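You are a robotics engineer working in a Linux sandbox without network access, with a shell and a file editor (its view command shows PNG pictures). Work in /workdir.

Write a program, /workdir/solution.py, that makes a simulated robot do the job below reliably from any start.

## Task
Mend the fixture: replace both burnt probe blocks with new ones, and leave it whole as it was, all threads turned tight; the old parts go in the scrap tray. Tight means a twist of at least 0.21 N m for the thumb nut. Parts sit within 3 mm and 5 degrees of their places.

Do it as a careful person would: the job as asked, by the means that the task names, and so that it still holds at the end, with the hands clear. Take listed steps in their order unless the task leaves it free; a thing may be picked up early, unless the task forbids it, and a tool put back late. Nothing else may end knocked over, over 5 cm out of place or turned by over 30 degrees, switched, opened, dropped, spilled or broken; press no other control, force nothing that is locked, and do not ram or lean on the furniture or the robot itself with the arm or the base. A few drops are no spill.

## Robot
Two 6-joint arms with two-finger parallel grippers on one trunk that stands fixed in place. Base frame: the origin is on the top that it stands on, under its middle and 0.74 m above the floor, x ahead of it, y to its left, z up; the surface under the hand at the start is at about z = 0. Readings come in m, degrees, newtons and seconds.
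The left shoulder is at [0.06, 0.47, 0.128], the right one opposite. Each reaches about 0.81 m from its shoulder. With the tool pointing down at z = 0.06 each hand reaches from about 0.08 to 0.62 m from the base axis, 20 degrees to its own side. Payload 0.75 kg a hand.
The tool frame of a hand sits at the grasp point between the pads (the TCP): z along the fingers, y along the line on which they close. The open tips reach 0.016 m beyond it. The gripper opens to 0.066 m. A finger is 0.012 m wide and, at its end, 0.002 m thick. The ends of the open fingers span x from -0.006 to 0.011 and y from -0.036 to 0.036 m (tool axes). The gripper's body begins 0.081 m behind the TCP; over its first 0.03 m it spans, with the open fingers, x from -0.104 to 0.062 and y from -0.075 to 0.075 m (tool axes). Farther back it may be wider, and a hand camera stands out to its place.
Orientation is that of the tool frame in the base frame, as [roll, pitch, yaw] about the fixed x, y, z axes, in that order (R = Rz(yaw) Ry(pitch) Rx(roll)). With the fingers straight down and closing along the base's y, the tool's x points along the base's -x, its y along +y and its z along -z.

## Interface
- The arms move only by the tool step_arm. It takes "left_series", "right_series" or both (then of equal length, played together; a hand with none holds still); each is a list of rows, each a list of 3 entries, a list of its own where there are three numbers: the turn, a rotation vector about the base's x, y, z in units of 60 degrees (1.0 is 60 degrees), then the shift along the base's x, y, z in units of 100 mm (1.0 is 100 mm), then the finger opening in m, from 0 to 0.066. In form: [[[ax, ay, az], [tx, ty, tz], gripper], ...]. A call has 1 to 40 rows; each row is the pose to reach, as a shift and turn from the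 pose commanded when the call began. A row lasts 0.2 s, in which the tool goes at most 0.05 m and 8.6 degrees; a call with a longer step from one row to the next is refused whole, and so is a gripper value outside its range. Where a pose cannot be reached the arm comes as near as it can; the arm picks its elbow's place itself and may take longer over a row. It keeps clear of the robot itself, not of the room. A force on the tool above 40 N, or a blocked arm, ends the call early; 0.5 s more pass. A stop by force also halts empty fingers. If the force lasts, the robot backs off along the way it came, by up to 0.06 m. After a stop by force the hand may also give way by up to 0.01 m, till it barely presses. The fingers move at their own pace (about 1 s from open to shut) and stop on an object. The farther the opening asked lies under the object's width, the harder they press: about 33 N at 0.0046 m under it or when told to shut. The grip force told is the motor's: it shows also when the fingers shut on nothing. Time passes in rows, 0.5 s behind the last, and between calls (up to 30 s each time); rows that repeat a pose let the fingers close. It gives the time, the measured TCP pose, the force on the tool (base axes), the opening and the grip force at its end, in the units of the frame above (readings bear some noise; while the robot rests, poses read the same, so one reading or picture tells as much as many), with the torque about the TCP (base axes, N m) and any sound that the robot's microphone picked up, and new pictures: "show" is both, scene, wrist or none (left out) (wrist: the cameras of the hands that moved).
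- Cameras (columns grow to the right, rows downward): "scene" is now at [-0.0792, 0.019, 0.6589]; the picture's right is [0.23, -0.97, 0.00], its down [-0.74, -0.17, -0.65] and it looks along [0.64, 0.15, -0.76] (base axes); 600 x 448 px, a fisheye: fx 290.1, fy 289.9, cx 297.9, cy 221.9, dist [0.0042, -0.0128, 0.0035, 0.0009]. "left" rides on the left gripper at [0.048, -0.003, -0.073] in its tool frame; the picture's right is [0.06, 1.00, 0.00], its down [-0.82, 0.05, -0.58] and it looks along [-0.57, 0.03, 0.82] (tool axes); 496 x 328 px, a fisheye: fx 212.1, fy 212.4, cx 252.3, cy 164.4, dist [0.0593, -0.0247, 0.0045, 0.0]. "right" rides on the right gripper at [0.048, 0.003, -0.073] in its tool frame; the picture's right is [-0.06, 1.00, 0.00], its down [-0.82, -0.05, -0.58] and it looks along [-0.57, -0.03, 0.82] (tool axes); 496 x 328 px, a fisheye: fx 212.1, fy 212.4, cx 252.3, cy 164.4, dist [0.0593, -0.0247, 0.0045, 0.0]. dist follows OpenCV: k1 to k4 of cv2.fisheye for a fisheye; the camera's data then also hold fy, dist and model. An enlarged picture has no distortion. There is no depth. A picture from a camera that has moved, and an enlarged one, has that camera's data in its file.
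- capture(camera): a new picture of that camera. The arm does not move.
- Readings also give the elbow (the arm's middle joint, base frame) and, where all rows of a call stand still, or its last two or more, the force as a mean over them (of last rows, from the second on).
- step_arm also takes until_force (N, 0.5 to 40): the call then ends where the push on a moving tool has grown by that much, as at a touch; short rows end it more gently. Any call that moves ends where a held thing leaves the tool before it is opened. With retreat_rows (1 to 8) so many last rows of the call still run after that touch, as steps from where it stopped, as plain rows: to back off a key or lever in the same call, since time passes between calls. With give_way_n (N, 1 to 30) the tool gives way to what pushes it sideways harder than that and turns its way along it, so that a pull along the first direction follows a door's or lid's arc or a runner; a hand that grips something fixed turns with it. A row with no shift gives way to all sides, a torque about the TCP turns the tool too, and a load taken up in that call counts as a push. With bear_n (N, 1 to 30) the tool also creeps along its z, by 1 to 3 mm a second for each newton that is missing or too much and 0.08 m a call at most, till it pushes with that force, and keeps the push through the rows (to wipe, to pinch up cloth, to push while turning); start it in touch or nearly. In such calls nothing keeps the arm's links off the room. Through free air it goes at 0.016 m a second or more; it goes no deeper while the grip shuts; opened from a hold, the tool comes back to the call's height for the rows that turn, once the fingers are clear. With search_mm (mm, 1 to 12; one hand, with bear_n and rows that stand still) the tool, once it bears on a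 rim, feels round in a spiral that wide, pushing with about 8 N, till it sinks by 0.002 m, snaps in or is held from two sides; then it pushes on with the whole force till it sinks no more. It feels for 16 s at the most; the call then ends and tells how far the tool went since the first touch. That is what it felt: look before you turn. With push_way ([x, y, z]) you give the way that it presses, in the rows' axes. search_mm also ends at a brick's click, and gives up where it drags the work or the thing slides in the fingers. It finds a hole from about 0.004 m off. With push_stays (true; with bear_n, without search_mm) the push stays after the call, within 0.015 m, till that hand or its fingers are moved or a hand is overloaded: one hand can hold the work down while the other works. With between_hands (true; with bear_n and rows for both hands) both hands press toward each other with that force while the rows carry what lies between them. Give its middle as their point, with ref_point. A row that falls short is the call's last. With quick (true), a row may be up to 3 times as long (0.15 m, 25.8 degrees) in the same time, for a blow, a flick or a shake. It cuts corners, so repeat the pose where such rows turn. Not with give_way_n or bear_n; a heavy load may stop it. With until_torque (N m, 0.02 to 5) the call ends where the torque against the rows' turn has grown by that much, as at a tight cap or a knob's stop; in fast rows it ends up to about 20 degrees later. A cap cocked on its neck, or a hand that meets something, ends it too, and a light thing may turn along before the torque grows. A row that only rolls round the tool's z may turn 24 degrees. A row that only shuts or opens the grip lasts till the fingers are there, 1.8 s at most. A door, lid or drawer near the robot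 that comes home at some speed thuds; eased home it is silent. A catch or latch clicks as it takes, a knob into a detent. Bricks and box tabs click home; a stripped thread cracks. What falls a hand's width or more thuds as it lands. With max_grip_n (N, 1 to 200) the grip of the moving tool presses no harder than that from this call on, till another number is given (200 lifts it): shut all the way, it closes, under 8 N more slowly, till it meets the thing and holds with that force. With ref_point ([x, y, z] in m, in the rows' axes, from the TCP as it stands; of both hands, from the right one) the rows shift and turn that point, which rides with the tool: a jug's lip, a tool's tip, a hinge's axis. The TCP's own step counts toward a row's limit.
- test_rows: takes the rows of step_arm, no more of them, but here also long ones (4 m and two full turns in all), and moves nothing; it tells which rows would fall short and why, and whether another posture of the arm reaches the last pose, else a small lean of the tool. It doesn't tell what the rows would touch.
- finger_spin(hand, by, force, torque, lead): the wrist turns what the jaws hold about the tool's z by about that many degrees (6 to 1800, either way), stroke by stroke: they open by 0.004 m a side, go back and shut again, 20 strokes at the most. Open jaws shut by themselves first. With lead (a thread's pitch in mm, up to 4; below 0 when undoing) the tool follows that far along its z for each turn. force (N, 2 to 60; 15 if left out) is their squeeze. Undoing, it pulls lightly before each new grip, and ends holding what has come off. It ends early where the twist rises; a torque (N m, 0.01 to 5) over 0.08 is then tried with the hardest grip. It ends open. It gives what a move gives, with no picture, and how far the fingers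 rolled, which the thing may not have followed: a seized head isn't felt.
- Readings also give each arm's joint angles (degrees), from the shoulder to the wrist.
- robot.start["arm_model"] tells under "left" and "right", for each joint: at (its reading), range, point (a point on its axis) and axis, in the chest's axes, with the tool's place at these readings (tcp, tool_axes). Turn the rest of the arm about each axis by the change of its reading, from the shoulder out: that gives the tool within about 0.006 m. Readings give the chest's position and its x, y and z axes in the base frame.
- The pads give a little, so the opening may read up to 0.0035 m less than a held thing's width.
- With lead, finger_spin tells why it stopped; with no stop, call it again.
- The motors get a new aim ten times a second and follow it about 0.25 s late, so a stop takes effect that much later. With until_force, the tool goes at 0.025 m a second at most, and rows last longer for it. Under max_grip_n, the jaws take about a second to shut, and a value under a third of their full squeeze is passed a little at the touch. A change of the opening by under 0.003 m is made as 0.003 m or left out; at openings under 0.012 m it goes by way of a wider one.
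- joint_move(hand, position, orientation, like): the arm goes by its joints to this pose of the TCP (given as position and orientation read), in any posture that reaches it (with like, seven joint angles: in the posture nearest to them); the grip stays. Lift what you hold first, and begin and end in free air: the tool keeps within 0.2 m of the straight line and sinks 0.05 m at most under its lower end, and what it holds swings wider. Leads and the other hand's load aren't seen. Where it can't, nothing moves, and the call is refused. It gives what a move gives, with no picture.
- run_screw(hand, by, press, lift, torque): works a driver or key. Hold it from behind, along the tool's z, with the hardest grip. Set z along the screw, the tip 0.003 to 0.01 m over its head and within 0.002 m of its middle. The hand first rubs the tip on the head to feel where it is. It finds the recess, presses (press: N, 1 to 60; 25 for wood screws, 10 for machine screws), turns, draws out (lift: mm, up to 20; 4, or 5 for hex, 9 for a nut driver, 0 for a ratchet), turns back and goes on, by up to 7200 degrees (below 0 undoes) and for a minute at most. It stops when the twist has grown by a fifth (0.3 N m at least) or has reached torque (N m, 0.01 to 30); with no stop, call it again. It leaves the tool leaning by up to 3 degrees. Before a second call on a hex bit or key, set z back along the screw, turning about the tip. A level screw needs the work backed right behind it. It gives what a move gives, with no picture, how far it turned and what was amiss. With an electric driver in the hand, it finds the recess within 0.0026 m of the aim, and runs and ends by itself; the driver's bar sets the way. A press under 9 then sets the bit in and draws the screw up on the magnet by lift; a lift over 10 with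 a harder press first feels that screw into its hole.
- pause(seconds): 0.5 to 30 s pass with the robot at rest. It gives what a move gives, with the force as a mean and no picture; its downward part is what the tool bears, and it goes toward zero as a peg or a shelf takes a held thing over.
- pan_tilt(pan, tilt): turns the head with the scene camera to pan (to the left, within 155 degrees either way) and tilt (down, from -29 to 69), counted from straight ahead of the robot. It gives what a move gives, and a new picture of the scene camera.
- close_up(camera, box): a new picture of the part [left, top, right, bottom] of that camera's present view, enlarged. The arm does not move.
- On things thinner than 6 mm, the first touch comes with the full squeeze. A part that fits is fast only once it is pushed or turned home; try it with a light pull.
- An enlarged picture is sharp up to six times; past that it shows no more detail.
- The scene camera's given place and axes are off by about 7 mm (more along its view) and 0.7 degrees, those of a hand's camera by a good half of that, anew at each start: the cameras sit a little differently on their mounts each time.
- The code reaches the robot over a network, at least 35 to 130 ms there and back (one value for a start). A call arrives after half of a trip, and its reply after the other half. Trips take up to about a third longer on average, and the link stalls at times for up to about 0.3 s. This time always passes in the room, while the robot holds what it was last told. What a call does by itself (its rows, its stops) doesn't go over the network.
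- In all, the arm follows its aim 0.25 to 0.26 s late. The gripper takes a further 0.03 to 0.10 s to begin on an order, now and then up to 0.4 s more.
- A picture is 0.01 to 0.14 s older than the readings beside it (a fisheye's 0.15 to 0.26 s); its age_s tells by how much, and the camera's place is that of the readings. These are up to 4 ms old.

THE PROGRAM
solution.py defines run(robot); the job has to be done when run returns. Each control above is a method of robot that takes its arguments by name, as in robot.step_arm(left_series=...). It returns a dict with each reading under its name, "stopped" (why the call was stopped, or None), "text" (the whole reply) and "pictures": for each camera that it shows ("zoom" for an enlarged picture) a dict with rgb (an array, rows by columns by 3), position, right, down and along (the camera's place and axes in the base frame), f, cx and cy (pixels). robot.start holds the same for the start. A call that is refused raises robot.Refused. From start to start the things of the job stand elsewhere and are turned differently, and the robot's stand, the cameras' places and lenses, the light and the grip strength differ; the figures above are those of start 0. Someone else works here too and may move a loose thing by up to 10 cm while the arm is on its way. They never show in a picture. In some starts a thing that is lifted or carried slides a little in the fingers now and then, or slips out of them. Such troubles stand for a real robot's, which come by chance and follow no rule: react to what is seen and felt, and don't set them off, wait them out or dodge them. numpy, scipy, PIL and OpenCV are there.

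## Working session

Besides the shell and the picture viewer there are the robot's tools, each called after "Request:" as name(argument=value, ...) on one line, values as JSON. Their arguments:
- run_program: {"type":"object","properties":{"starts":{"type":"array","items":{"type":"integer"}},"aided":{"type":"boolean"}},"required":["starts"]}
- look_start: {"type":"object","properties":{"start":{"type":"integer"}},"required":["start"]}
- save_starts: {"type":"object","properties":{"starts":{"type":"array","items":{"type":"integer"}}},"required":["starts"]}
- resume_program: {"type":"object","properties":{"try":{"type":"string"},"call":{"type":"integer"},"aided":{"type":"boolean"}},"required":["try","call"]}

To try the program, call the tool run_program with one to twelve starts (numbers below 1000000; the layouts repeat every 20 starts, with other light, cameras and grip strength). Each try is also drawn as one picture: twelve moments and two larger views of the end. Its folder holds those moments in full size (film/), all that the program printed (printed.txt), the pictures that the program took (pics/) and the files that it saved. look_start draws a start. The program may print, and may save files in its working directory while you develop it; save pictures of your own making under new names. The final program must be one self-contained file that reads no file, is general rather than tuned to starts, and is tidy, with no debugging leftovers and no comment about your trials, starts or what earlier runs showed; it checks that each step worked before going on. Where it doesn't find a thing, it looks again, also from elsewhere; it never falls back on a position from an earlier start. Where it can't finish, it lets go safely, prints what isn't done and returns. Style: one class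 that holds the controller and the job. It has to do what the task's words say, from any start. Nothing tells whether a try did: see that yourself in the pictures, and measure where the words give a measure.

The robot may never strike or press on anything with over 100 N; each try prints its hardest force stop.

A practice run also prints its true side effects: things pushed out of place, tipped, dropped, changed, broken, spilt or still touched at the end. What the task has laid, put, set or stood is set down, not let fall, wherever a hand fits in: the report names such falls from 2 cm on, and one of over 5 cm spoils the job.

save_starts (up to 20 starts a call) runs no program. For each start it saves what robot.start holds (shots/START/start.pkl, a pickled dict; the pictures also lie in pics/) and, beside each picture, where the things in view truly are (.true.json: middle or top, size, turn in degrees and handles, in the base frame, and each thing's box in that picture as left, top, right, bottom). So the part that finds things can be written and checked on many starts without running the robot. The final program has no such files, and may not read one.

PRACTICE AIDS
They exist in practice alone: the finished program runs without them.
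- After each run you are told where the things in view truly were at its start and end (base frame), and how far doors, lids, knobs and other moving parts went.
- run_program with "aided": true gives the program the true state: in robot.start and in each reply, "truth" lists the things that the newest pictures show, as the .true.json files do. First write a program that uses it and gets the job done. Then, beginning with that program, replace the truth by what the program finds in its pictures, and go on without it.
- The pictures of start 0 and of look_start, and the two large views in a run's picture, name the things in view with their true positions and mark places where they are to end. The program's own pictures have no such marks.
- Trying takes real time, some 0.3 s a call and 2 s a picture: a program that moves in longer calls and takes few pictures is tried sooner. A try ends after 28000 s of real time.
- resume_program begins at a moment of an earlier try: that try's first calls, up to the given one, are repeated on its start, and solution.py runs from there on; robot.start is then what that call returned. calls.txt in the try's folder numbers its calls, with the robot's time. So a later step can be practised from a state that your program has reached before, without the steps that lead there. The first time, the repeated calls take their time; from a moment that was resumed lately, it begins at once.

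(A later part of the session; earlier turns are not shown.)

```bash
cd /workdir; sed -n 1,390p dev/c_job.py
```

```text
    def survey(self, gaze=GAZES[0]):
        """With both hands out of the way, map the bare mat, the trays, and how far off tall things are."""
        for hand in SIDE:
            self.park(hand)
        view = self.scene_view(gaze)
        self.mat = cv2.medianBlur((hue_map(plan_view(view, 0), "green") > 0.4).astype(np.uint8), 5)
        if self.headroom is None:  # what is tall hides the mat right up to the map's border
            labels = cv2.connectedComponents(1 - np.pad(self.mat, 1))[1]
            self.headroom = cv2.distanceTransform(np.uint8(labels != labels[0, 0]), cv2.DIST_L2, 5)[1:-1, 1:-1] * CELL
        for tray in (self.scrap_tray, self.block_tray):
            sides = np.array(tray["size"][:2])
            for T in patches(view, tray["hue"], 0.8 * tray["size"][2], sides - 0.015, sides + 0.035):
                if distance(T, self.fixture) > 0.1:
                    tray["pose"] = T
        return view

    def find_trays(self):
        for gaze in GAZES:
            self.survey(gaze)
            if self.block_tray["pose"] is not None and self.scrap_tray["pose"] is not None:
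                return
        raise Trouble("a tray isn't in sight")

    def loose_parts(self, but):
        return [part for part in self.parts if part["seen"] and part is not but]

    def free_spots(self, part, hands):
        """Places on the bare mat where these hands can handle the part; those near the fixture come first."""
        taken = 1 - self.mat
        mark(taken, self.fixture, rect(0.13, 0.25))
        for other in self.loose_parts(part):
            mark(taken, level(other["pose"]), rect(other["size"][0] + 0.01, other["size"][1] + 0.01))
        half = max(part["size"][1] / 2 - 0.023, 0)
        room = cv2.distanceTransform(1 - taken, cv2.DIST_L2, 5) * CELL
        room = cv2.erode(room, np.ones((1, 2 * int(half / CELL) + 1), np.uint8))
        radii = [norm(MAP - self.hands[hand]["points"][0, :2], axis=2) for hand in hands]
        most, least = np.max(radii, 0), np.min(radii, 0)
        cost = (norm(MAP - self.fixture[:2, 3], axis=2) + 6 * np.maximum(0.06 - room, 0)
                + 4 * np.maximum(0.14 - self.headroom, 0) + 2 * ((room < 0.042) | (self.headroom < 0.1))
                + 3 * np.maximum(most - 0.5, 0) + 6 * np.maximum(0.29 - least, 0))
        for snag in self.snags:
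            cost += norm(MAP - snag[:2, 3], axis=2) < 0.06
        if len(hands) == 1:  # the middle strip is kept for what goes from hand to hand
            cost += 5 * np.maximum(0.1 + half - SIDE[hands[0]] * MAP[..., 1], 0)
        cost[(room < part["size"][0] / 2 + 0.01) | (self.headroom < 0.085) | (most > REACH) | (least < 0.24)] = np.inf
        spots = []
        while len(spots) < 50 and np.isfinite(cost.min()):
            spots.append(shift(*MAP[np.unravel_index(cost.argmin(), cost.shape)]))
            cost[norm(MAP - spots[-1][:2, 3], axis=2) < 0.025] = np.inf
        return spots

    def sight_held(self, hand, view):
        """Measure how the held part sits in the fingers: it may have slid or swung."""
        arm = self.hands[hand]
        tips = self.tool(hand) @ TIPS
        sights = [(dict(view, screens=view["fingers"]), placed(arm["part"]["solids"], inv(TIPS) @ arm["grasp"]))]
        sigma = spread([2, 0.6, 3], [0.7, 4, 8 if arm["part"]["kind"] == "nut" else 2])
        found = fit(sights, tips, sigma, reach=8, step=0.002)
        if found.share < 0.85:
            guesses = tips @ twists(grid(span(0.012, 0.002), [0], span(0.009, 0.0015), [0],
                                         np.radians(span(24, 4)), [0]))
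            guesses = [*guesses[outline_scores(*sights[0], tips, guesses).argsort()[:-40:-5]],
                       tips @ shift(z=0.003), tips @ shift(z=0.006)]
            other = best(fit(sights, T, sigma, reach=8, step=0.002) for T in guesses)
            found = other if other.share > found.share + 0.03 else found
        if found.share >= 0.55:
            arm["grasp"] = TIPS @ inv(tips) @ found.pose @ inv(TIPS) @ arm["grasp"]
            view.update(self.from_hand(hand, view))

    def sight_seated(self, view, part):
        """Whether a part is at its place on the fixture; notes how far it stands above its seat."""
        seat, solids = self.seat(part), part["solids"]
        view = dict(view, screens=view["screens"] + placed(BASE[1:2] + self.stack(part), self.fixture))
        turns = np.radians(span(12, 6)) if part["kind"] == "nut" else [0]
        guesses = seat @ twists(grid([0], [0], np.arange(0, part["entry"] - part["seat"], 0.001), [0], [0], turns))
        guess = guesses[outline_scores(view, solids, seat, guesses, 1.5).argmax()]
        T, share = fit([(view, solids)], guess, spread([0.7, 0.7, 3], [2, 0.7, 3]), reach=8, step=0.002)[:2]
        least = 0.75 if "plate" in part["kind"] else 0.55  # a plate that hangs askew still fits at one end
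        if share < least or distance(T, seat) > 0.003 or (part["kind"] == "nut" and wrong_way_up(view, T)):
            return False
        part.update(fitted=True, raised=max(T[2, 3] - seat[2, 3], 0), seen=False)
        return True

    def sight_loose(self, view, part, guess, wide=False):
        """Fit a thing that lies much as guessed."""
        view = dict(view, screens=view["screens"] + placed(BASE[:1], self.fixture))
        for reach, step, turn, blur in ((0.018, 0.003, 8, 4.0), (0.003, 0.001, 3, 1.5))[not wide:]:
            steps = twists(grid(span(reach, step), span(reach, step), [0], [0], [0], np.radians(span(3 * turn, turn))))
            guesses = pose(guess[:3, 3]) @ steps @ pose(axes=guess[:3, :3])
            guess = guesses[outline_scores(view, part["solids"], guess, guesses, blur).argmax()]
        askew = ASKEW if "plate" in part["kind"] else 2 * ASKEW  # the lean of small things is hard to tell
        slack = 1.2 if abs(wrap(lean(guess), 180)) < askew else 5
        sights, sigma = [(view, part["solids"])], spread(4, [slack, slack, 8])
        found = fit(sights, guess, sigma, reach=8, step=0.002)
        if part["kind"] == "nut" and wrong_way_up(view, found.pose):
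            found = fit(sights, found.pose @ FLIP, sigma, reach=8, step=0.002)
        return found._replace(pose=level(found.pose)) if lean(found.pose) < askew else found

    def search_view(self, view, part, near):
        """Look for a loose thing as it last lay, then wherever its colour shows; notes its pose."""
        twins = [p for p in self.parts if p is not part and p["kind"] == part["kind"] and (p["seen"] or p["fitted"])]
        known = [solid for p in twins if p["fitted"] for solid in placed(p["solids"], self.seat(p))]
        view = dict(view, screens=view["screens"] + in_front(view, known))

        def wanted(T):
            return distance(T, near) < 0.17 and all(distance(T, self.where(twin)) > 0.018 for twin in twins)

        def fits():
            if part["seen"]:
                yield [self.sight_loose(view, part, part["pose"], True)]
            for upright, T in match_silhouettes(view, part, wanted):
                yield [self.sight_loose(view, part, level(upright)), self.sight_loose(view, part, T)]

        found = []
        for some in fits():
            found += [f for f in some
                      if f.share > 0.66 and f.merit > 0.3 and wanted(f.pose) and self.rests(part, f.pose)]
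            if any(f.share > 0.8 and f.merit > 0.45 for f in found):
                break
        if found:
            T = max(found, key=lambda f: f.merit + 0.04 * (lean(f.pose) < ASKEW)).pose
            part.update(pose=T, seen=True, fitted=False)
        return bool(found)

    def rests(self, part, T):
        """Whether a thing at this pose would lie on something, and not in it."""
        points = apply(T, corners(part["solids"]))
        highest = 0.09 if distance(T, self.fixture) < 0.13 else 0.032
        sunk = clearance(points, placed(BASE[:1], self.fixture)) < -0.006
        return -0.012 < points[:, 2].min() < highest and not sunk and (lean(T) < 130 or part["kind"] == "nut")

    def look_at(self, hand, T, z=0.15):
        """A view from the hand of the surroundings of a place, taken clear of tall things."""
        radius = self.radius(hand, T)
        radius = np.clip(radius - 0.06, np.clip(radius, 0.22, 0.27), 0.52)
        outward = pose((*self.hands[hand]["points"][0, :2], z)) @ spin(self.bearing(hand, T))
        while radius > 0.27 and on_map(self.headroom, apply(outward, (radius, 0, 0))) < 0.1:
            radius -= 0.01
        self.use(hand)
        self.go(hand, outward @ shift(radius) @ DOWN)
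        return self.hand_view(hand)

    def likely_spots(self, part):
        """Where to look for a part: where it was, then wherever the scene camera shows its colour."""
        last, size = self.where(part), np.sort(part["size"])
        yield last
        aside = mark(np.uint8(self.headroom < 0.006), self.fixture, rect(0.13, 0.25)) == 0
        for gaze in GAZES[:3]:
            found = patches(self.survey(gaze), part["hue"], 0.01, size[[0, 2]] / 2, 1.4 * size[1:] + 0.03, aside)
            found = [T for T in found if all(distance(T, other["pose"]) > 0.015 for other in self.loose_parts(part))]
            yield from sorted(found, key=lambda T: distance(T, last))[:3] + [self.fixture, last]

    def look_for(self, part):
        """Find a part anew; no two looks are from quite the same place."""
        for spot in self.likely_spots(part):
            hand = self.nearer(spot)
            if self.radius(hand, spot) < REACH + 0.08:
                self.hands[hand]["opening"] = 0.066
                view = self.look_at(hand, shift(*self.random.normal(0, 0.01, 2)) @ spot,
                                    max(spot[2, 3] + 0.06, self.random.uniform(0.14, 0.18)))
                if distance(spot, self.fixture) < 0.15 and self.sight_fixture(hand, view):
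                    if self.sight_seated(view, part):
                        return
                if self.search_view(view, part, spot):
                    return
        raise Trouble(f"the {part['kind']} isn't in sight")

    def find_burnt(self):
        """Tell the two burnt blocks from the good one by their dark tops."""
        blocks = [part for part in self.parts if part["kind"] == "block"]
        tops = grid([-0.0155, -0.0135, 0.0135, 0.0155], span(0.008, 0.004), [0.018])
        for hand, z in ((self.nearer(self.fixture), 0.15), ("left", 0.17), ("right", 0.17)):
            view = self.look_at(hand, self.fixture, z)
            if self.sight_fixture(hand, view):
                spots = [project(view, apply(inv(view["camera"]) @ self.seat(block), tops)) for block in blocks]
                light = np.median(pixels(view["rgb"], np.array(spots)), axis=(1, 2))
                kinds = ["burnt block" if own < 0.65 * max(light) else "block" for own in light]
                if kinds.count("burnt block") == 2:
                    for block, kind in zip(blocks, kinds):
                        block.update(KINDS[kind], kind=kind)
                    return [block for block in blocks if block["kind"] == "burnt block"]
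        raise Trouble("two burnt blocks can't be made out")

    # -- choosing grasps

    def add_part(self, kind, y, T=None):
        """Note a part that belongs at y on the fixture: one that is there, or a loose one near T.

        inverted marks a nest plate that is face down; balked names a hand that had no luck with the part.
        """
        self.parts.append(dict(KINDS[kind], kind=kind, place=shift(0, y, KINDS[kind]["seat"]),
                               fitted=T is None, raised=0.0, pose=T, seen=False, inverted=False, balked=None))
        return self.parts[-1]

    def seat(self, part):
        return self.fixture @ part["place"]

    def where(self, part):
        return shift(z=part["raised"]) @ self.seat(part) if part["fitted"] else part["pose"]

    def bearing(self, hand, T):
        return np.degrees(np.arctan2(*(T[:2, 3] - self.hands[hand]["points"][0, :2])[::-1]))

    def easy_heading(self, hand, part, T):
        return self.bearing(hand, T) if part["kind"] == "nut" else -90 * SIDE[hand]

    def grasp_pose(self, hand, part, T, goal=None):
        """The tool's pose for the plain grip on a part that stands at T; for far blocks it is swung outward."""
        far = max(self.radius(hand, T), self.radius(hand, T if goal is None else goal))
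        angle = np.interp(far, [0.53, 0.61], [0, 17]) if "block" in part["kind"] else 0.0
        easy = self.easy_heading(hand, part, T)
        turn = easy + wrap(heading(T) + 90 - easy, part["period"])
        tips = pose(T[:3, 3] + [0, 0, part["hold"]]) @ spin(turn) @ DOWN @ swing(-angle)
        return tips @ (shift(z=-TIP) if part["kind"] == "nut" else inv(TIPS))

    def handy(self, hand, T):
        """A pose for the held part: T, turned in a way that makes no odds to the part but suits the arm."""
        part = self.hands[hand]["part"]
        turn = wrap(self.easy_heading(hand, part, T) - heading(self.carry_pose(hand, T)))
        return T @ spin(turn - wrap(turn, part["period"]))

    def carry_pose(self, hand, T):
        """The tool's pose that brings the held part to T."""
        return T @ inv(self.hands[hand]["grasp"])

    def landing_pose(self, hand, T):
        """The tool's pose that rests the held part on the place of T, or the finger tips if they reach lower.

        The part is turned like T, as far as the tool can swing.
        """
        part, grasp, G = self.hands[hand]["part"], self.hands[hand]["grasp"], self.carry_pose(hand, T)
        G = G @ swing(np.clip(pitch(G), SWINGS[0], SWINGS[-1]) - pitch(G))
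        G = self.carry_pose(hand, resting(part["solids"], G @ grasp, T[:3, 3]))
        return shift(z=max(T[2, 3] - apply(G, hull_points(part["opening"]))[:, 2].min(), 0)) @ G

    def near_tall(self, G, opening, spare=0.0):
        return on_map(self.headroom, apply(G, hull_points(opening))).min() < 0.015 + spare

    def obstacles(self, part, loose=True):
        solids = placed(BASE + self.stack(part), self.fixture)
        for tray in (self.scrap_tray, self.block_tray):
            solids += placed(walls(*tray["size"]), tray["pose"])
        for other in self.loose_parts(part) if loose else []:
            solids += placed(other["solids"], other["pose"])
        return solids

    def odd_grasps(self, hand, part):
        """Grips on a part however it lies, as (cost, tool pose, opening); those that can right it cost least."""
        T = part["pose"]
        middle, easy = apply(T, part["solids"][0]["middle"]), self.bearing(hand, T)
        floor = min(apply(T, corners(part["solids"]))[:, 2].min(), TRAY_FLOOR)
        for turn in range(0, 360, {"nut": 30, "block": 90, "burnt block": 90}.get(part["kind"], 180)):
            line = (T @ spin(turn))[:3, 0]
            if abs(line[2]) > (0.87 if "plate" in part["kind"] else 0.6):
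                continue
            down = (line[2] * line - [0, 0, 1]) / np.sqrt(1 - line[2] ** 2)
            square = pose(middle, np.c_[np.cross(line, down), line, down])
            awkward = 30 * abs(line[2]) + 0.1 * abs(wrap(heading(square) - easy))
            opening = min(part["size"][int(turn % 180 == 90)] + 0.014, 0.066)
            for angle, depth in grid(SWINGS, [0.006, 0.0035, 0.001, -0.0015]):
                G = square @ swing(angle) @ shift(z=depth) @ inv(TIPS)
                need = pitch(inv(T) @ G)
                left = abs(need - np.clip(need, SWINGS[0], SWINGS[-1]))
                if apply(G, hull_points(opening))[:, 2].min() > floor:
                    yield awkward + 1.5 * left + 0.3 * abs(need) + 0.2 * abs(angle) - 2000 * depth, G, opening

    def choose_grasp(self, hand, part, goal):
        """The tool's pose and opening for a loose part, and whether that is the plain grip; None without room."""
        solids = self.obstacles(part)
        G = self.grasp_pose(hand, part, part["pose"], goal)
        if lean(part["pose"]) < ASKEW and finger_room(G, part["opening"], solids) > 0.001:
            if self.solve(hand, shift(z=-0.003) @ G)[1] < 0.0005:
                return G, part["opening"], True
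        ranked = []
        for cost, G, opening in self.odd_grasps(hand, part):
            spare = finger_room(G, opening, solids)
            if spare > (0.001 if "plate" in part["kind"] else -0.003):
                ranked.append((cost + 8000 * max(0.004 - spare, 0) + 200 * self.near_tall(G, opening), G, opening))
        for _, G, opening in sorted(ranked, key=lambda entry: entry[0]):
            if self.reaches(hand, G) and self.clears_body(hand, G):
                return G, opening, False
        return None

    def choose_landing(self, hand, spots):
        """How the held part is to come down, on the first of some spots where the hand has room.

        One that is held askew is brought as nearly upright as the tool can be swung; where that
        leaves it on its side, there has to be room for the next grip, which swings the other way.
        """
        part, grasp = self.hands[hand]["part"], self.hands[hand]["grasp"]
        need, opening, solids = pitch(inv(grasp)), part["opening"], self.obstacles(part)
        for T in (self.handy(hand, spot) for spot in spots if abs(need) < 20):
            if finger_room(self.landing_pose(hand, T), opening, solids) > 0.003:
                return T
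        for angle in sorted(SWINGS, key=lambda a: abs(a - need)):
            swings = [0, SWINGS[1 if need > 0 else -2] - angle] if abs(need - angle) > 45 else [0]
            for spot, turn in product(spots, range(-90, 270, 180 if "plate" in part["kind"] else 30)):
                T = spot @ pose(axes=(spin(turn) @ DOWN @ swing(angle) @ grasp)[:3, :3])
                tips = self.landing_pose(hand, T) @ TIPS
                if all(not self.near_tall(G, opening) and finger_room(G, opening, solids) > 0.006
                       and self.reaches(hand, G) for G in (tips @ swing(a) @ inv(TIPS) for a in swings)):
                    return T
        raise Trouble(f"there is no room for the {part['kind']}")

    # -- handling

    def holds(self, hand, part):
        fits = any(-0.006 < self.width(hand) - size < 0.003 for size in part["size"][:2])
        return fits and self.state[hand + "_finger_force"] > 8

    def take_hold(self, hand, part, T):
        """Shut the fingers on the part at T; they bring it square and into their middle."""
        self.grip(hand, 0.0)
        if not self.holds(hand, part):
            raise Trouble(f"the fingers missed the {part['kind']}")
        grasp, middle = inv(self.tool(hand)) @ T, part["solids"][0]["middle"]
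        line = grasp[1, :3]
        k = abs(line[:2]).argmax()
        turn = np.cross(np.eye(3)[k] * np.sign(line[k]), line) / np.sinc(np.arccos(min(abs(line[k]), 1)) / np.pi)
        grasp = grasp @ twist(np.r_[middle, turn]) @ pose(-middle)
        grasp[1, 3] -= apply(grasp, middle)[1]
        self.hands[hand].update(part=part, grasp=grasp)
        part.update(fitted=False, pose=T, seen=False, balked=None)

    def let_go(self, hand, part):
        """Ease off any push, open the fingers and lift them clear."""
        self.lift(hand, max(self.lag(hand), 0), 1)
        self.hands[hand]["part"] = None
        self.grip(hand, part["opening"])
        self.lift(hand, 0.035, 6)

    def lag(self, hand):
        """How far something keeps the tool above the place where it would hang."""
        return gap(self.reading(hand), self.hands[hand]["rest"])[2]

    def touch(self, hand):
        """The lag that tells a touch from friction; nearer its foot the arm is stiffer."""
        return 0.008 * self.radius(hand, self.reading(hand))

    def sink(self, hand, depth):
        self.shake(hand, np.r_[0, 0, -depth, 0, 0, 0], 0.002, 8)

    def lower(self, hand, target):
        """Go down in short steps till the tool meets something; gives how far it is above the target."""
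        for _ in range(10):
            left = gap(self.tool(hand), target)[2]
            if self.lag(hand) > self.touch(hand) or left < -0.012:
                break
            self.sink(hand, np.interp(left, [0, 0.003], [1.5, 2.2]) * self.touch(hand) - self.lag(hand))
        return gap(self.tool(hand), target)[2]

    def feel(self, hand, first, turn):
        """Press lightly and slide to and fro in four directions, till what is held drops into its place."""
        k = np.arange(1, 37)
        angle = np.radians(first + 45 * ((k - 1) // 8))
        slide = 0.003 * np.sin(k * np.pi / 4) * (k <= 32)
        path = np.zeros((36, 6))
        path[:, 0], path[:, 1] = slide * np.cos(angle), slide * np.sin(angle)
        path[:, 2] = self.lag(hand) - 1.3 * self.touch(hand)
        path[:, 5] = np.radians(turn) * np.sin(k * np.pi / 16) * (k <= 32)
        self.dither(hand, path, np.r_[np.full(28, 2.0), np.linspace(2, 0, 8)])

    def insert(self, hand, target):
        """Work the held part down to the target, feeling round where it catches."""
        for first, turn in ((0, 0), (22, 1.3), (45, -1.3)):
            if self.lower(hand, target) < 0.0025:
                return
            self.feel(hand, first, turn)
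        self.lower(hand, target)

    def set_down(self, hand, spots):
        """Set the held part down on one of some spots; if askew, it tips onto its nearest face as it is let go."""
        arm, T = self.hands[hand], self.choose_landing(hand, spots)
        part = arm["part"]
        self.go(hand, shift(z=0.045) @ self.landing_pose(hand, T))
        self.sight_held(hand, self.hand_view(hand))
        target = self.landing_pose(hand, T)
        self.snags.append(T)
        self.settle(hand, shift(z=0.011) @ target, 0.003, 0.004, pace=0.008)
        if self.lower(hand, target) > 0.009:
            raise Trouble(f"something is in the way of the {part['kind']}")
        self.snags.pop()
        G = self.tool(hand)
        x, y, _ = apply(G @ arm["grasp"], part["solids"][0]["middle"])
        tipped = G @ swing(wrap(pitch(inv(arm["grasp"])) - pitch(G), 90)) @ arm["grasp"]
        part.update(pose=resting(part["solids"], tipped, (x, y, T[2, 3])), seen=True)
        self.let_go(hand, part)

    def way_out(self, hand, plate):
```

```bash
cd /workdir; sed -n 391,770p dev/c_job.py
```

```text
        """The shortest slide that frees a plate for the fingers; other parts are pushed only if they must be."""
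        flat = at_height(level(plate["pose"]), 0)
        face = apply(flat, grid(span(0.027, 0.009), span(0.088, 0.008), [0.002]))
        G = self.grasp_pose(hand, plate, flat)
        for solids in (self.obstacles(plate), self.obstacles(plate, loose=False)):
            gaps = [min(clearance(face, [solid]), 0.004) - 0.002 for solid in solids]
            for way in sorted(grid(span(0.12, 0.01), span(0.12, 0.01), [0]), key=norm)[5:]:
                if (0.22 < self.radius(hand, pose(way) @ G) < REACH and clearance(face + way, solids) > 0.005
                        and finger_room(pose(way) @ G, plate["opening"], solids) > 0.008):
                    swept = np.concatenate([face + k * way for k in np.arange(0.1, 1, 0.1)])
                    if all(clearance(swept, [solid]) >= least for solid, least in zip(solids, gaps)):
                        return way
        raise Trouble(f"the {plate['kind']} is hemmed in")

    def drag(self, hand, plate):
        """Hook the shut fingers into a plate's middle window and draw it into the open."""
        T, way = plate["pose"], self.way_out(hand, plate)
        hook = self.grasp_pose(hand, plate, pose(apply(T, (0, 0, 0.006)) - [0, 0, 0.006]) @ spin(heading(T)))
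        self.hands[hand]["opening"] = 0.0
        self.go(hand, shift(z=0.04) @ hook)
        self.settle(hand, shift(z=0.018) @ hook, 0.002, 0.003, pace=0.008)
        self.lower(hand, hook)
        down = min(TIP + 0.003 - self.tool(hand)[2, 3], 0)
        self.shake(hand, np.r_[way[:2] * (1 + 0.007 / norm(way)), down, 0, 0, 0])
        self.lift(hand, 0.045, 8)
        plate["pose"] = at_height(pose(way) @ level(T), 0)
        self.survey()

    def page_turn(self, hand, plate, T, spare=0.0):
        """Tool poses that lift one end of a plate at T, draw it back and lead it over the top; None without room."""
        tips, solids = self.grasp_pose(hand, plate, T) @ TIPS, self.obstacles(plate)
        angle = np.radians(np.arange(0, 181, 5))
        radius = 0.156 - 0.005 * np.sin(angle) ** 2  # a little short, to keep the other end on the mat
        along = np.interp(angle, [0, 1], [0.088, -0.088]) - radius * np.cos(angle)
        turn = np.interp(angle, [1.1, 1.9, np.pi], [0, -0.8, 0])  # over the top the tool turns with the plate
        for side in (1, -1):
            arc = [moved(tips, np.r_[T[:3, :3] @ (0, side * y, z), T[:3, 0] * side * a]) @ inv(TIPS)
                   for y, z, a in zip(along, radius * np.sin(angle), turn)]
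            if all(not self.near_tall(G, 0.066, spare) and finger_room(G, 0.066, solids) > 0.003 + spare
                   and self.solve(hand, G)[1] < 0.001 for G in arc[::2]):
                return arc
        return None

    def turning_spots(self, hand, plate):
        """Poses on the bare mat at which a plate can be turned over; those near it come first."""
        face = grid(span(0.045, 0.009), span(0.105, 0.007), [0])
        places = sorted((shift(*xy) for xy in MAP[::12, ::12].reshape(-1, 2)), key=lambda P: distance(P, plate["pose"]))
        for T in (P @ spin(turn) for P in places if 0.27 < self.radius(hand, P) < 0.5 for turn in span(80, 40)):
            if on_map(self.mat, apply(T, face)).all() and self.page_turn(hand, plate, T, 0.008):
                yield T

    def turn_over(self, hand, plate):
        """Lay the held plate down and turn it over like a page; it pivots in a light grip."""
        if plate["pose"][2, 3] < 0.006:  # where it lay, the mat is free again
            mark(self.mat, plate["pose"], rect(0.07, 0.19))
        spots = list(islice(self.turning_spots(hand, plate), 3))
        if not spots:  # the other hand may have more room
            plate["balked"] = hand
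            return self.set_down(hand, self.free_spots(plate, SIDE))
        self.set_down(hand, spots)
        arc = self.page_turn(hand, plate, plate["pose"])
        if not arc:
            raise Trouble(f"there is no room to turn the {plate['kind']} over")
        self.settle(hand, shift(z=0.02) @ arc[0], 0.002, 0.003, pace=0.008)
        self.settle(hand, arc[0], 0.0015, 0.0012)
        self.lower(hand, arc[0])
        self.shake(hand, np.r_[0, 0, self.lag(hand) + 0.003, 0, 0, 0])  # the tips take it halfway up its sides
        self.grip(hand, 0.0)
        self.lift(hand, 0.008, 2)
        try:
            self.grip(hand, 0.0, max_grip_n=3.5)
            self.play(hand, [self.way_to(hand, G) for G in arc[2:-1]])
            if self.width(hand) < 0.045:
                raise Trouble(f"the {plate['kind']} left the fingers")
            self.shake(hand, self.way_to(hand, arc[-1]))
        finally:
            self.grip(hand, 0.066, max_grip_n=200)
        self.let_go(hand, plate)

    def pick_up(self, hand, part, goal):
        """Lift a loose part that is to go to the goal; gives whether the grip is the plain one."""
        arm = self.hands[hand]
        for _ in range(3):
            arm["opening"] = 0.066
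            T = part["pose"]
            self.go(hand, at_height(self.grasp_pose(hand, part, T, goal), 0.11 + 0.7 * T[2, 3]))
            if not self.search_view(self.hand_view(hand), part, T):
                raise Trouble(f"the {part['kind']} isn't where it was")
            choice = self.choose_grasp(hand, part, goal)
            if choice or "plate" not in part["kind"] or part["pose"][2, 3] > 0.03:
                break
            self.drag(hand, part)
        part["balked"] = None if choice and choice[2] else hand  # till the part is in the fingers
        if not choice:
            raise Trouble(f"the fingers have no room at the {part['kind']}")
        G, arm["opening"], plain = choice
        self.go(hand, G @ shift(z=-0.035))
        self.settle(hand, G @ shift(z=-0.019), 0.002, 0.003, pace=0.008)
        view = self.hand_view(hand)
        T, share = self.sight_loose(view, part, part["pose"])[:2]
        if share < 0.6 or abs(lean(T) - lean(part["pose"])) > 45:
            raise Trouble(f"the {part['kind']} isn't where it was")
        part["inverted"] = plain and part["kind"] == "nest plate" and not ribs_show(view, T)
        self.settle(hand, T @ inv(part["pose"]) @ G, 0.0012, 0.0012)
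        if plain and "plate" in part["kind"]:  # the tips go right down to the mat
            self.sink(hand, 0.0025)
        self.take_hold(hand, part, T)
        self.lift(hand, 0.04, 8)
        return plain

    def reach_seat(self, hand, part, deeper=0.0):
        """Bring the open fingers round a part that is on the fixture."""
        G = self.grasp_pose(hand, part, self.where(part))
        self.hands[hand]["opening"] = part["opening"]
        self.go(hand, at_height(G, max(0.115, G[2, 3] + 0.03)))
        self.sight_fixture(hand, self.hand_view(hand))
        self.settle(hand, shift(z=part["size"][2] - part["hold"] + 0.006) @ G, 0.0015, 0.003, pace=0.008)
        if not self.sight_fixture(hand, self.hand_view(hand)):
            raise Trouble("the fixture can't be made out")
        self.settle(hand, shift(z=-deeper) @ G, 0.001, 0.0012)
        return G

    def take_off(self, hand, part):
        """Lift a plate or a block off the fixture."""
        self.reach_seat(hand, part, 0.0025 * ("plate" in part["kind"]))
        self.take_hold(hand, part, self.where(part))
        self.lift(hand, part["entry"] + 0.017 - part["seat"], 16)

    def put_on(self, hand, part):
        """Lower the held part into its place; it is let go only when it has got there."""
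        arm = self.hands[hand]
        home = self.handy(hand, at_height(self.seat(part), part["stop"]))
        above = shift(z=part["entry"] + 0.006 - part["stop"])
        self.go(hand, at_height(self.carry_pose(hand, home), TRAVEL))
        self.sight_held(hand, self.hand_view(hand))
        for _ in range(3):
            if abs(pitch(self.carry_pose(hand, home))) > 24:
                raise Trouble(f"the {part['kind']} has swung in the fingers")
            self.settle(hand, shift(z=0.004) @ above @ self.carry_pose(hand, home), 0.002, 0.003, pace=0.006)
            view = self.hand_view(hand)
            self.sight_held(hand, view)
            if "plate" not in part["kind"]:  # a plate hides the base
                self.sight_fixture(hand, view)
            self.settle(hand, above @ self.carry_pose(hand, home), 0.0005, 0.0025)
            self.insert(hand, self.carry_pose(hand, home))
            self.sight_held(hand, self.hand_view(hand))
            if gap(self.tool(hand) @ arm["grasp"], home)[2] < 0.003:
                part.update(fitted=True, raised=part["stop"] - part["seat"])
                return self.let_go(hand, part)
            self.lift(hand, self.way_to(hand, above @ self.carry_pose(hand, home))[2], 10)
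        raise Trouble(f"the {part['kind']} doesn't go into its place")

    def check_seat(self, hand, part, height):
        """See that a part is at its place, no higher than this."""
        view = self.hand_view(hand)
        if not (self.sight_fixture(hand, view) and self.sight_seated(view, part)):
            raise Trouble(f"the {part['kind']} isn't seen at its place")
        if part["seat"] + part["raised"] > height + 0.003:
            raise Trouble(f"the {part['kind']} stands too high")

    # -- the nuts

    def straddle(self, hand, nut, angle):
        """Put the open fingers round a nut on its stud, with the wrist at the start of a stroke."""
        G = self.reach_seat(hand, nut)
        self.learn_sag(hand, angle)
        self.settle(hand, pose(G[:3, 3]) @ spin(heading(self.tool(hand))) @ DOWN, 0.0007, 0.0012)

    def roll_back(self, hand, nut, angle):
        """Open the fingers and turn them round the nut, keeping them at its height."""
        tool = self.tool(hand)
        target = at_height(tool, self.grasp_pose(hand, nut, self.where(nut))[2, 3])
        rise = self.way_to(hand, target)[2] + gap(target, tool)[2] / 2
        self.roll(hand, angle, nut["opening"], np.clip(rise, -0.002, 0.005))

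    def unscrew(self, hand, nut):
        """Turn a nut off its stud stroke by stroke; a light pull tells when it is free."""
        self.straddle(hand, nut, HIGH)
        for _ in range(14):
            self.roll_back(hand, nut, HIGH)
            self.roll(hand, LOW, 0.0, LEAD)
            if not self.holds(hand, nut):
                raise Trouble("the fingers missed the nut")
            nut["raised"] = min(nut["raised"] + LEAD, 0.008)
            if nut["raised"] > 0.007:
                before = self.tool(hand)
                self.shake(hand, np.r_[0, 0, 0.008, 0, 0, 0])
                lifted = gap(self.tool(hand), before)[2]
                if lifted > 0.003:
                    self.take_hold(hand, nut, shift(z=lifted) @ self.where(nut))
                    self.rise(hand)
                    self.roll(hand, 0)
                    return
                self.sink(hand, 0.008)
        raise Trouble("a nut doesn't come off")

    def tighten(self, hand, nut):
        """Turn a nut on in small steps till the wrist bears the full twist; gives whether it does."""
        self.let_go(hand, nut)
        self.straddle(hand, nut, LOW)
        self.grip(hand, 0.0)
        for _ in range(24):
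            self.roll(hand, self.wrist(hand) + 3)
            if not self.holds(hand, nut):
                raise Trouble("the nut slipped out of the fingers")
            torques = [self.state[hand + "_wrist_torque"][2]]
            while len(torques) < 4 and np.mean(torques) > TWIST - 0.04:
                torques.append(self.call("pause", seconds=0.5)[hand + "_wrist_torque"][2])
            if np.mean(torques) > TWIST:
                return True
        return False

    # -- the steps of the job

    def fetch(self, part, goal=None):
        """Get a part into a hand that reaches the goal, by way of the mat if need be; gives that hand."""
        reach = REACH + 0.03 * ("block" in part["kind"])
        for _ in range(6):
            T = self.where(part)
            to = T if goal is None else goal
            if max(self.radius(self.nearer(P), P) for P in (T, to)) > reach:
                raise Trouble(f"the {part['kind']} or its goal is out of reach")
            hand = min(SIDE, key=lambda h: max(self.radius(h, T), self.radius(h, to)) + 0.002 * SIDE[h])
            if self.radius(hand, T) > reach or lean(T) > ASKEW:
                hand = self.nearer(T)
            if hand == part["balked"] and self.radius(OTHER[hand], T) <= reach:
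                hand = OTHER[hand]
            direct, plain = self.radius(hand, to) <= reach, True
            self.use(hand)
            if not part["fitted"]:
                plain = self.pick_up(hand, part, to if direct else T)
            elif part["kind"] == "nut":
                self.unscrew(hand, part)
            else:
                self.take_off(hand, part)
            if part["inverted"]:
                self.turn_over(hand, part)
            elif direct and (plain or part["kind"] == "burnt block"):
                return hand
            else:
                self.set_down(hand, self.free_spots(part, [hand] if direct or lean(T) > ASKEW else SIDE))
        raise Trouble(f"the {part['kind']} can't be stood up")

    def set_aside(self, part):
        """Take a nut or a plate off, and lay it on the mat."""
        self.survey()
        hand = self.fetch(part)
        self.set_down(hand, self.free_spots(part, [hand]))
        if not self.search_view(self.hand_view(hand), part, part["pose"]):
            raise Trouble(f"the {part['kind']} isn't seen where it was set down")

    def scrap(self, block):
        """Stand a burnt block in its half of the scrap tray."""
        tray = self.scrap_tray
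        self.survey()
        if not self.scrapped(block):
            hand = self.fetch(block, tray["pose"])
            if not any(self.search_view(self.look_at(hand, tray["pose"], z), tray, tray["pose"]) for z in (0.15, 0.2)):
                raise Trouble("the scrap tray isn't where it was")
            spots = [level(tray["pose"] @ shift(0, y, TRAY_FLOOR)) for y in (-0.03, 0.03)]
            others = [p["pose"] for p in self.loose_parts(block) if p["kind"] == block["kind"]] or [self.fixture]
            self.set_down(hand, [max(spots, key=lambda T: min(distance(T, P) for P in others))])
        view = self.look_at(self.nearer(tray["pose"]), tray["pose"])
        if not (self.search_view(view, tray, tray["pose"]) and self.search_view(view, block, block["pose"])
                and self.scrapped(block)):
            raise Trouble("the burnt block isn't seen in the scrap tray")

    def scrapped(self, block):
        x, y, z = apply(inv(self.scrap_tray["pose"]) @ self.where(block), block["solids"][0]["middle"])
        return not block["fitted"] and abs(x) < 0.042 and abs(y) < 0.057 and z < 0.028

    def put_back(self, part):
        if not part["fitted"] or part["seat"] + part["raised"] > part["stop"] + 0.003:
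            self.survey()
            hand = self.fetch(part, self.seat(part))
            self.put_on(hand, part)
            self.check_seat(hand, part, part["stop"])

    def screw_down(self, nut):
        """Put a nut on its stud, run it down till it meets the plate, and tighten it."""
        self.put_back(nut)
        hand = self.nearer(self.seat(nut))
        self.use(hand)
        self.straddle(hand, nut, LOW)
        for stroke in range(11):
            self.roll_back(hand, nut, LOW)
            push = 0.003 * (stroke == 0)
            reply = self.roll(hand, HIGH, 0.0, -LEAD - push, 22 if nut["raised"] > 0.003 else 11, until_torque=0.12)
            nut["raised"] = max(nut["raised"] - LEAD, 0)
            if reply["stopped"] and self.tighten(hand, nut):
                self.let_go(hand, nut)
                self.roll(hand, 0)
                return self.check_seat(hand, nut, nut["seat"] - 0.001)
        raise Trouble("a nut doesn't take its thread")

    def free_hands(self):
        """Draw both hands back from the work, and stand what they still hold on the mat."""
        for hand, arm in self.hands.items():
            part = arm["part"]
            if part and not self.holds(hand, part):
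                part["pose"] = at_height(level(self.tool(hand) @ arm["grasp"]), 0)
                arm["part"] = part = None
            if not part and self.width(hand) > 0.004:
                self.grip(hand, min(self.width(hand) + 0.014, 0.066))
            if self.tool(hand)[2, 3] < TRAVEL - 0.01:  # slowly at first, in case the fingers are caught
                self.lift(hand, 0.036, 12)
                self.rise(hand)
            if part:
                self.set_down(hand, self.free_spots(part, [hand]))
            self.grip(hand, 0.066)
            if abs(self.wrist(hand)) > 100:
                self.roll(hand, 0)

    def attempt(self, step, *parts, tries=8):
        """Do a step; after any trouble free the hands, find the step's parts anew and do it again."""
        for count in range(tries):
            try:
                if count:
                    self.free_hands()
                    for part in parts:
                        self.look_for(part)
                return step(*parts)
            except Trouble as trouble:
                print(f"Trouble: {trouble}.")
        raise Trouble(f"a step failed {tries} times")

    def get_ready(self):
        for hand in SIDE:
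            self.calibrate_camera(hand)
        self.find_fixture()
        self.find_trays()
        for hand in SIDE:
            self.calibrate_arm(hand)

    def mend(self):
        """Do the job, and keep the list of what is still to do."""
        nuts = [self.add_part("nut", y) for y in STUDS]
        plates = [self.add_part(kind, 0) for kind in ("nest plate", "guide plate")]
        for y in POCKETS:
            block = self.add_part("block", y)
            block["solids"] = unseen(block["solids"])  # its colour isn't known yet
        self.attempt(self.get_ready, tries=3)
        for part in nuts + plates:
            self.attempt(self.set_aside, part)
        self.to_do.pop(0)
        burnt = self.attempt(self.find_burnt, tries=3)
        for block in burnt:
            self.attempt(self.scrap, block)
        self.to_do.pop(0)
        for block in burnt[::-1]:
            new = self.add_part("block", block["place"][1, 3], at_height(self.block_tray["pose"], TRAY_FLOOR))
            self.attempt(self.put_back, new)
        self.to_do.pop(0)
        for plate in plates[::-1]:
            self.attempt(self.put_back, plate)
        self.to_do.pop(0)
        for nut in nuts:
            self.attempt(self.screw_down, nut)
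        self.to_do.pop(0)

    def run(self):
        try:
            self.mend()
            print("The fixture is mended.")
        except Trouble as trouble:
            print(f"Giving up: {trouble}. Not done: {'; '.join(self.to_do)}.")
        for _ in range(3):
            try:
                self.free_hands()
                for hand in SIDE:
                    self.park(hand)
                return
            except Trouble as trouble:
                print(f"Trouble in clearing the hands: {trouble}.")


def run(robot):
    FixtureRepair(robot).run()
```

```bash
cd /workdir; cat dev/build.py; cat dev/full.py | head -120; ls runs | tail -30; ls runs/056_start100
```

```text
import sys
s=''.join(open('/workdir/dev/'+f).read() for f in ('a_geom.py','b_robot.py','c_job.py'))
if len(sys.argv)>1:
    s+=''.join('\n'+open('/workdir/dev/'+f).read() for f in ('hooks.py','drops.py',sys.argv[1]))
open('/workdir/solution.py','w').write(s)
compile(s,'solution.py','exec')
def run(robot):
    import contextlib
    j=FixtureRepair(robot)
    class Tee:
        def __init__(s): s.f=open('log.txt','w'); s.keep=[]
        def write(s,t): s.f.write(t); s.f.flush(); s.keep.append(t)
        def flush(s): pass
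    tee=Tee()
    try:
        with contextlib.redirect_stdout(tee): j.run()
    finally:
        dump(j)
        print('\n'.join(l[:110] for l in ''.join(tee.keep).split('\n') if l.startswith(('Trouble','Giving','The fixture')))[-700:])
041_start95
041_start96
041_start97
041_start98
042_start90
043_start91
044_start91
045_start90
046_start90
047_start90
048_start90
049_start90
050_start91
051_start91
052_start91
053_start88
054_start91
055_start91
056_start100
056_start101
056_start102
056_start103
056_start104
056_start105
056_start106
056_start107
056_start108
056_start109
056_start110
056_start99
calls.txt
ck
film
film.png
fits
job.pkl
log.pkl
log.txt
pics
printed.txt
solution.py
views
```

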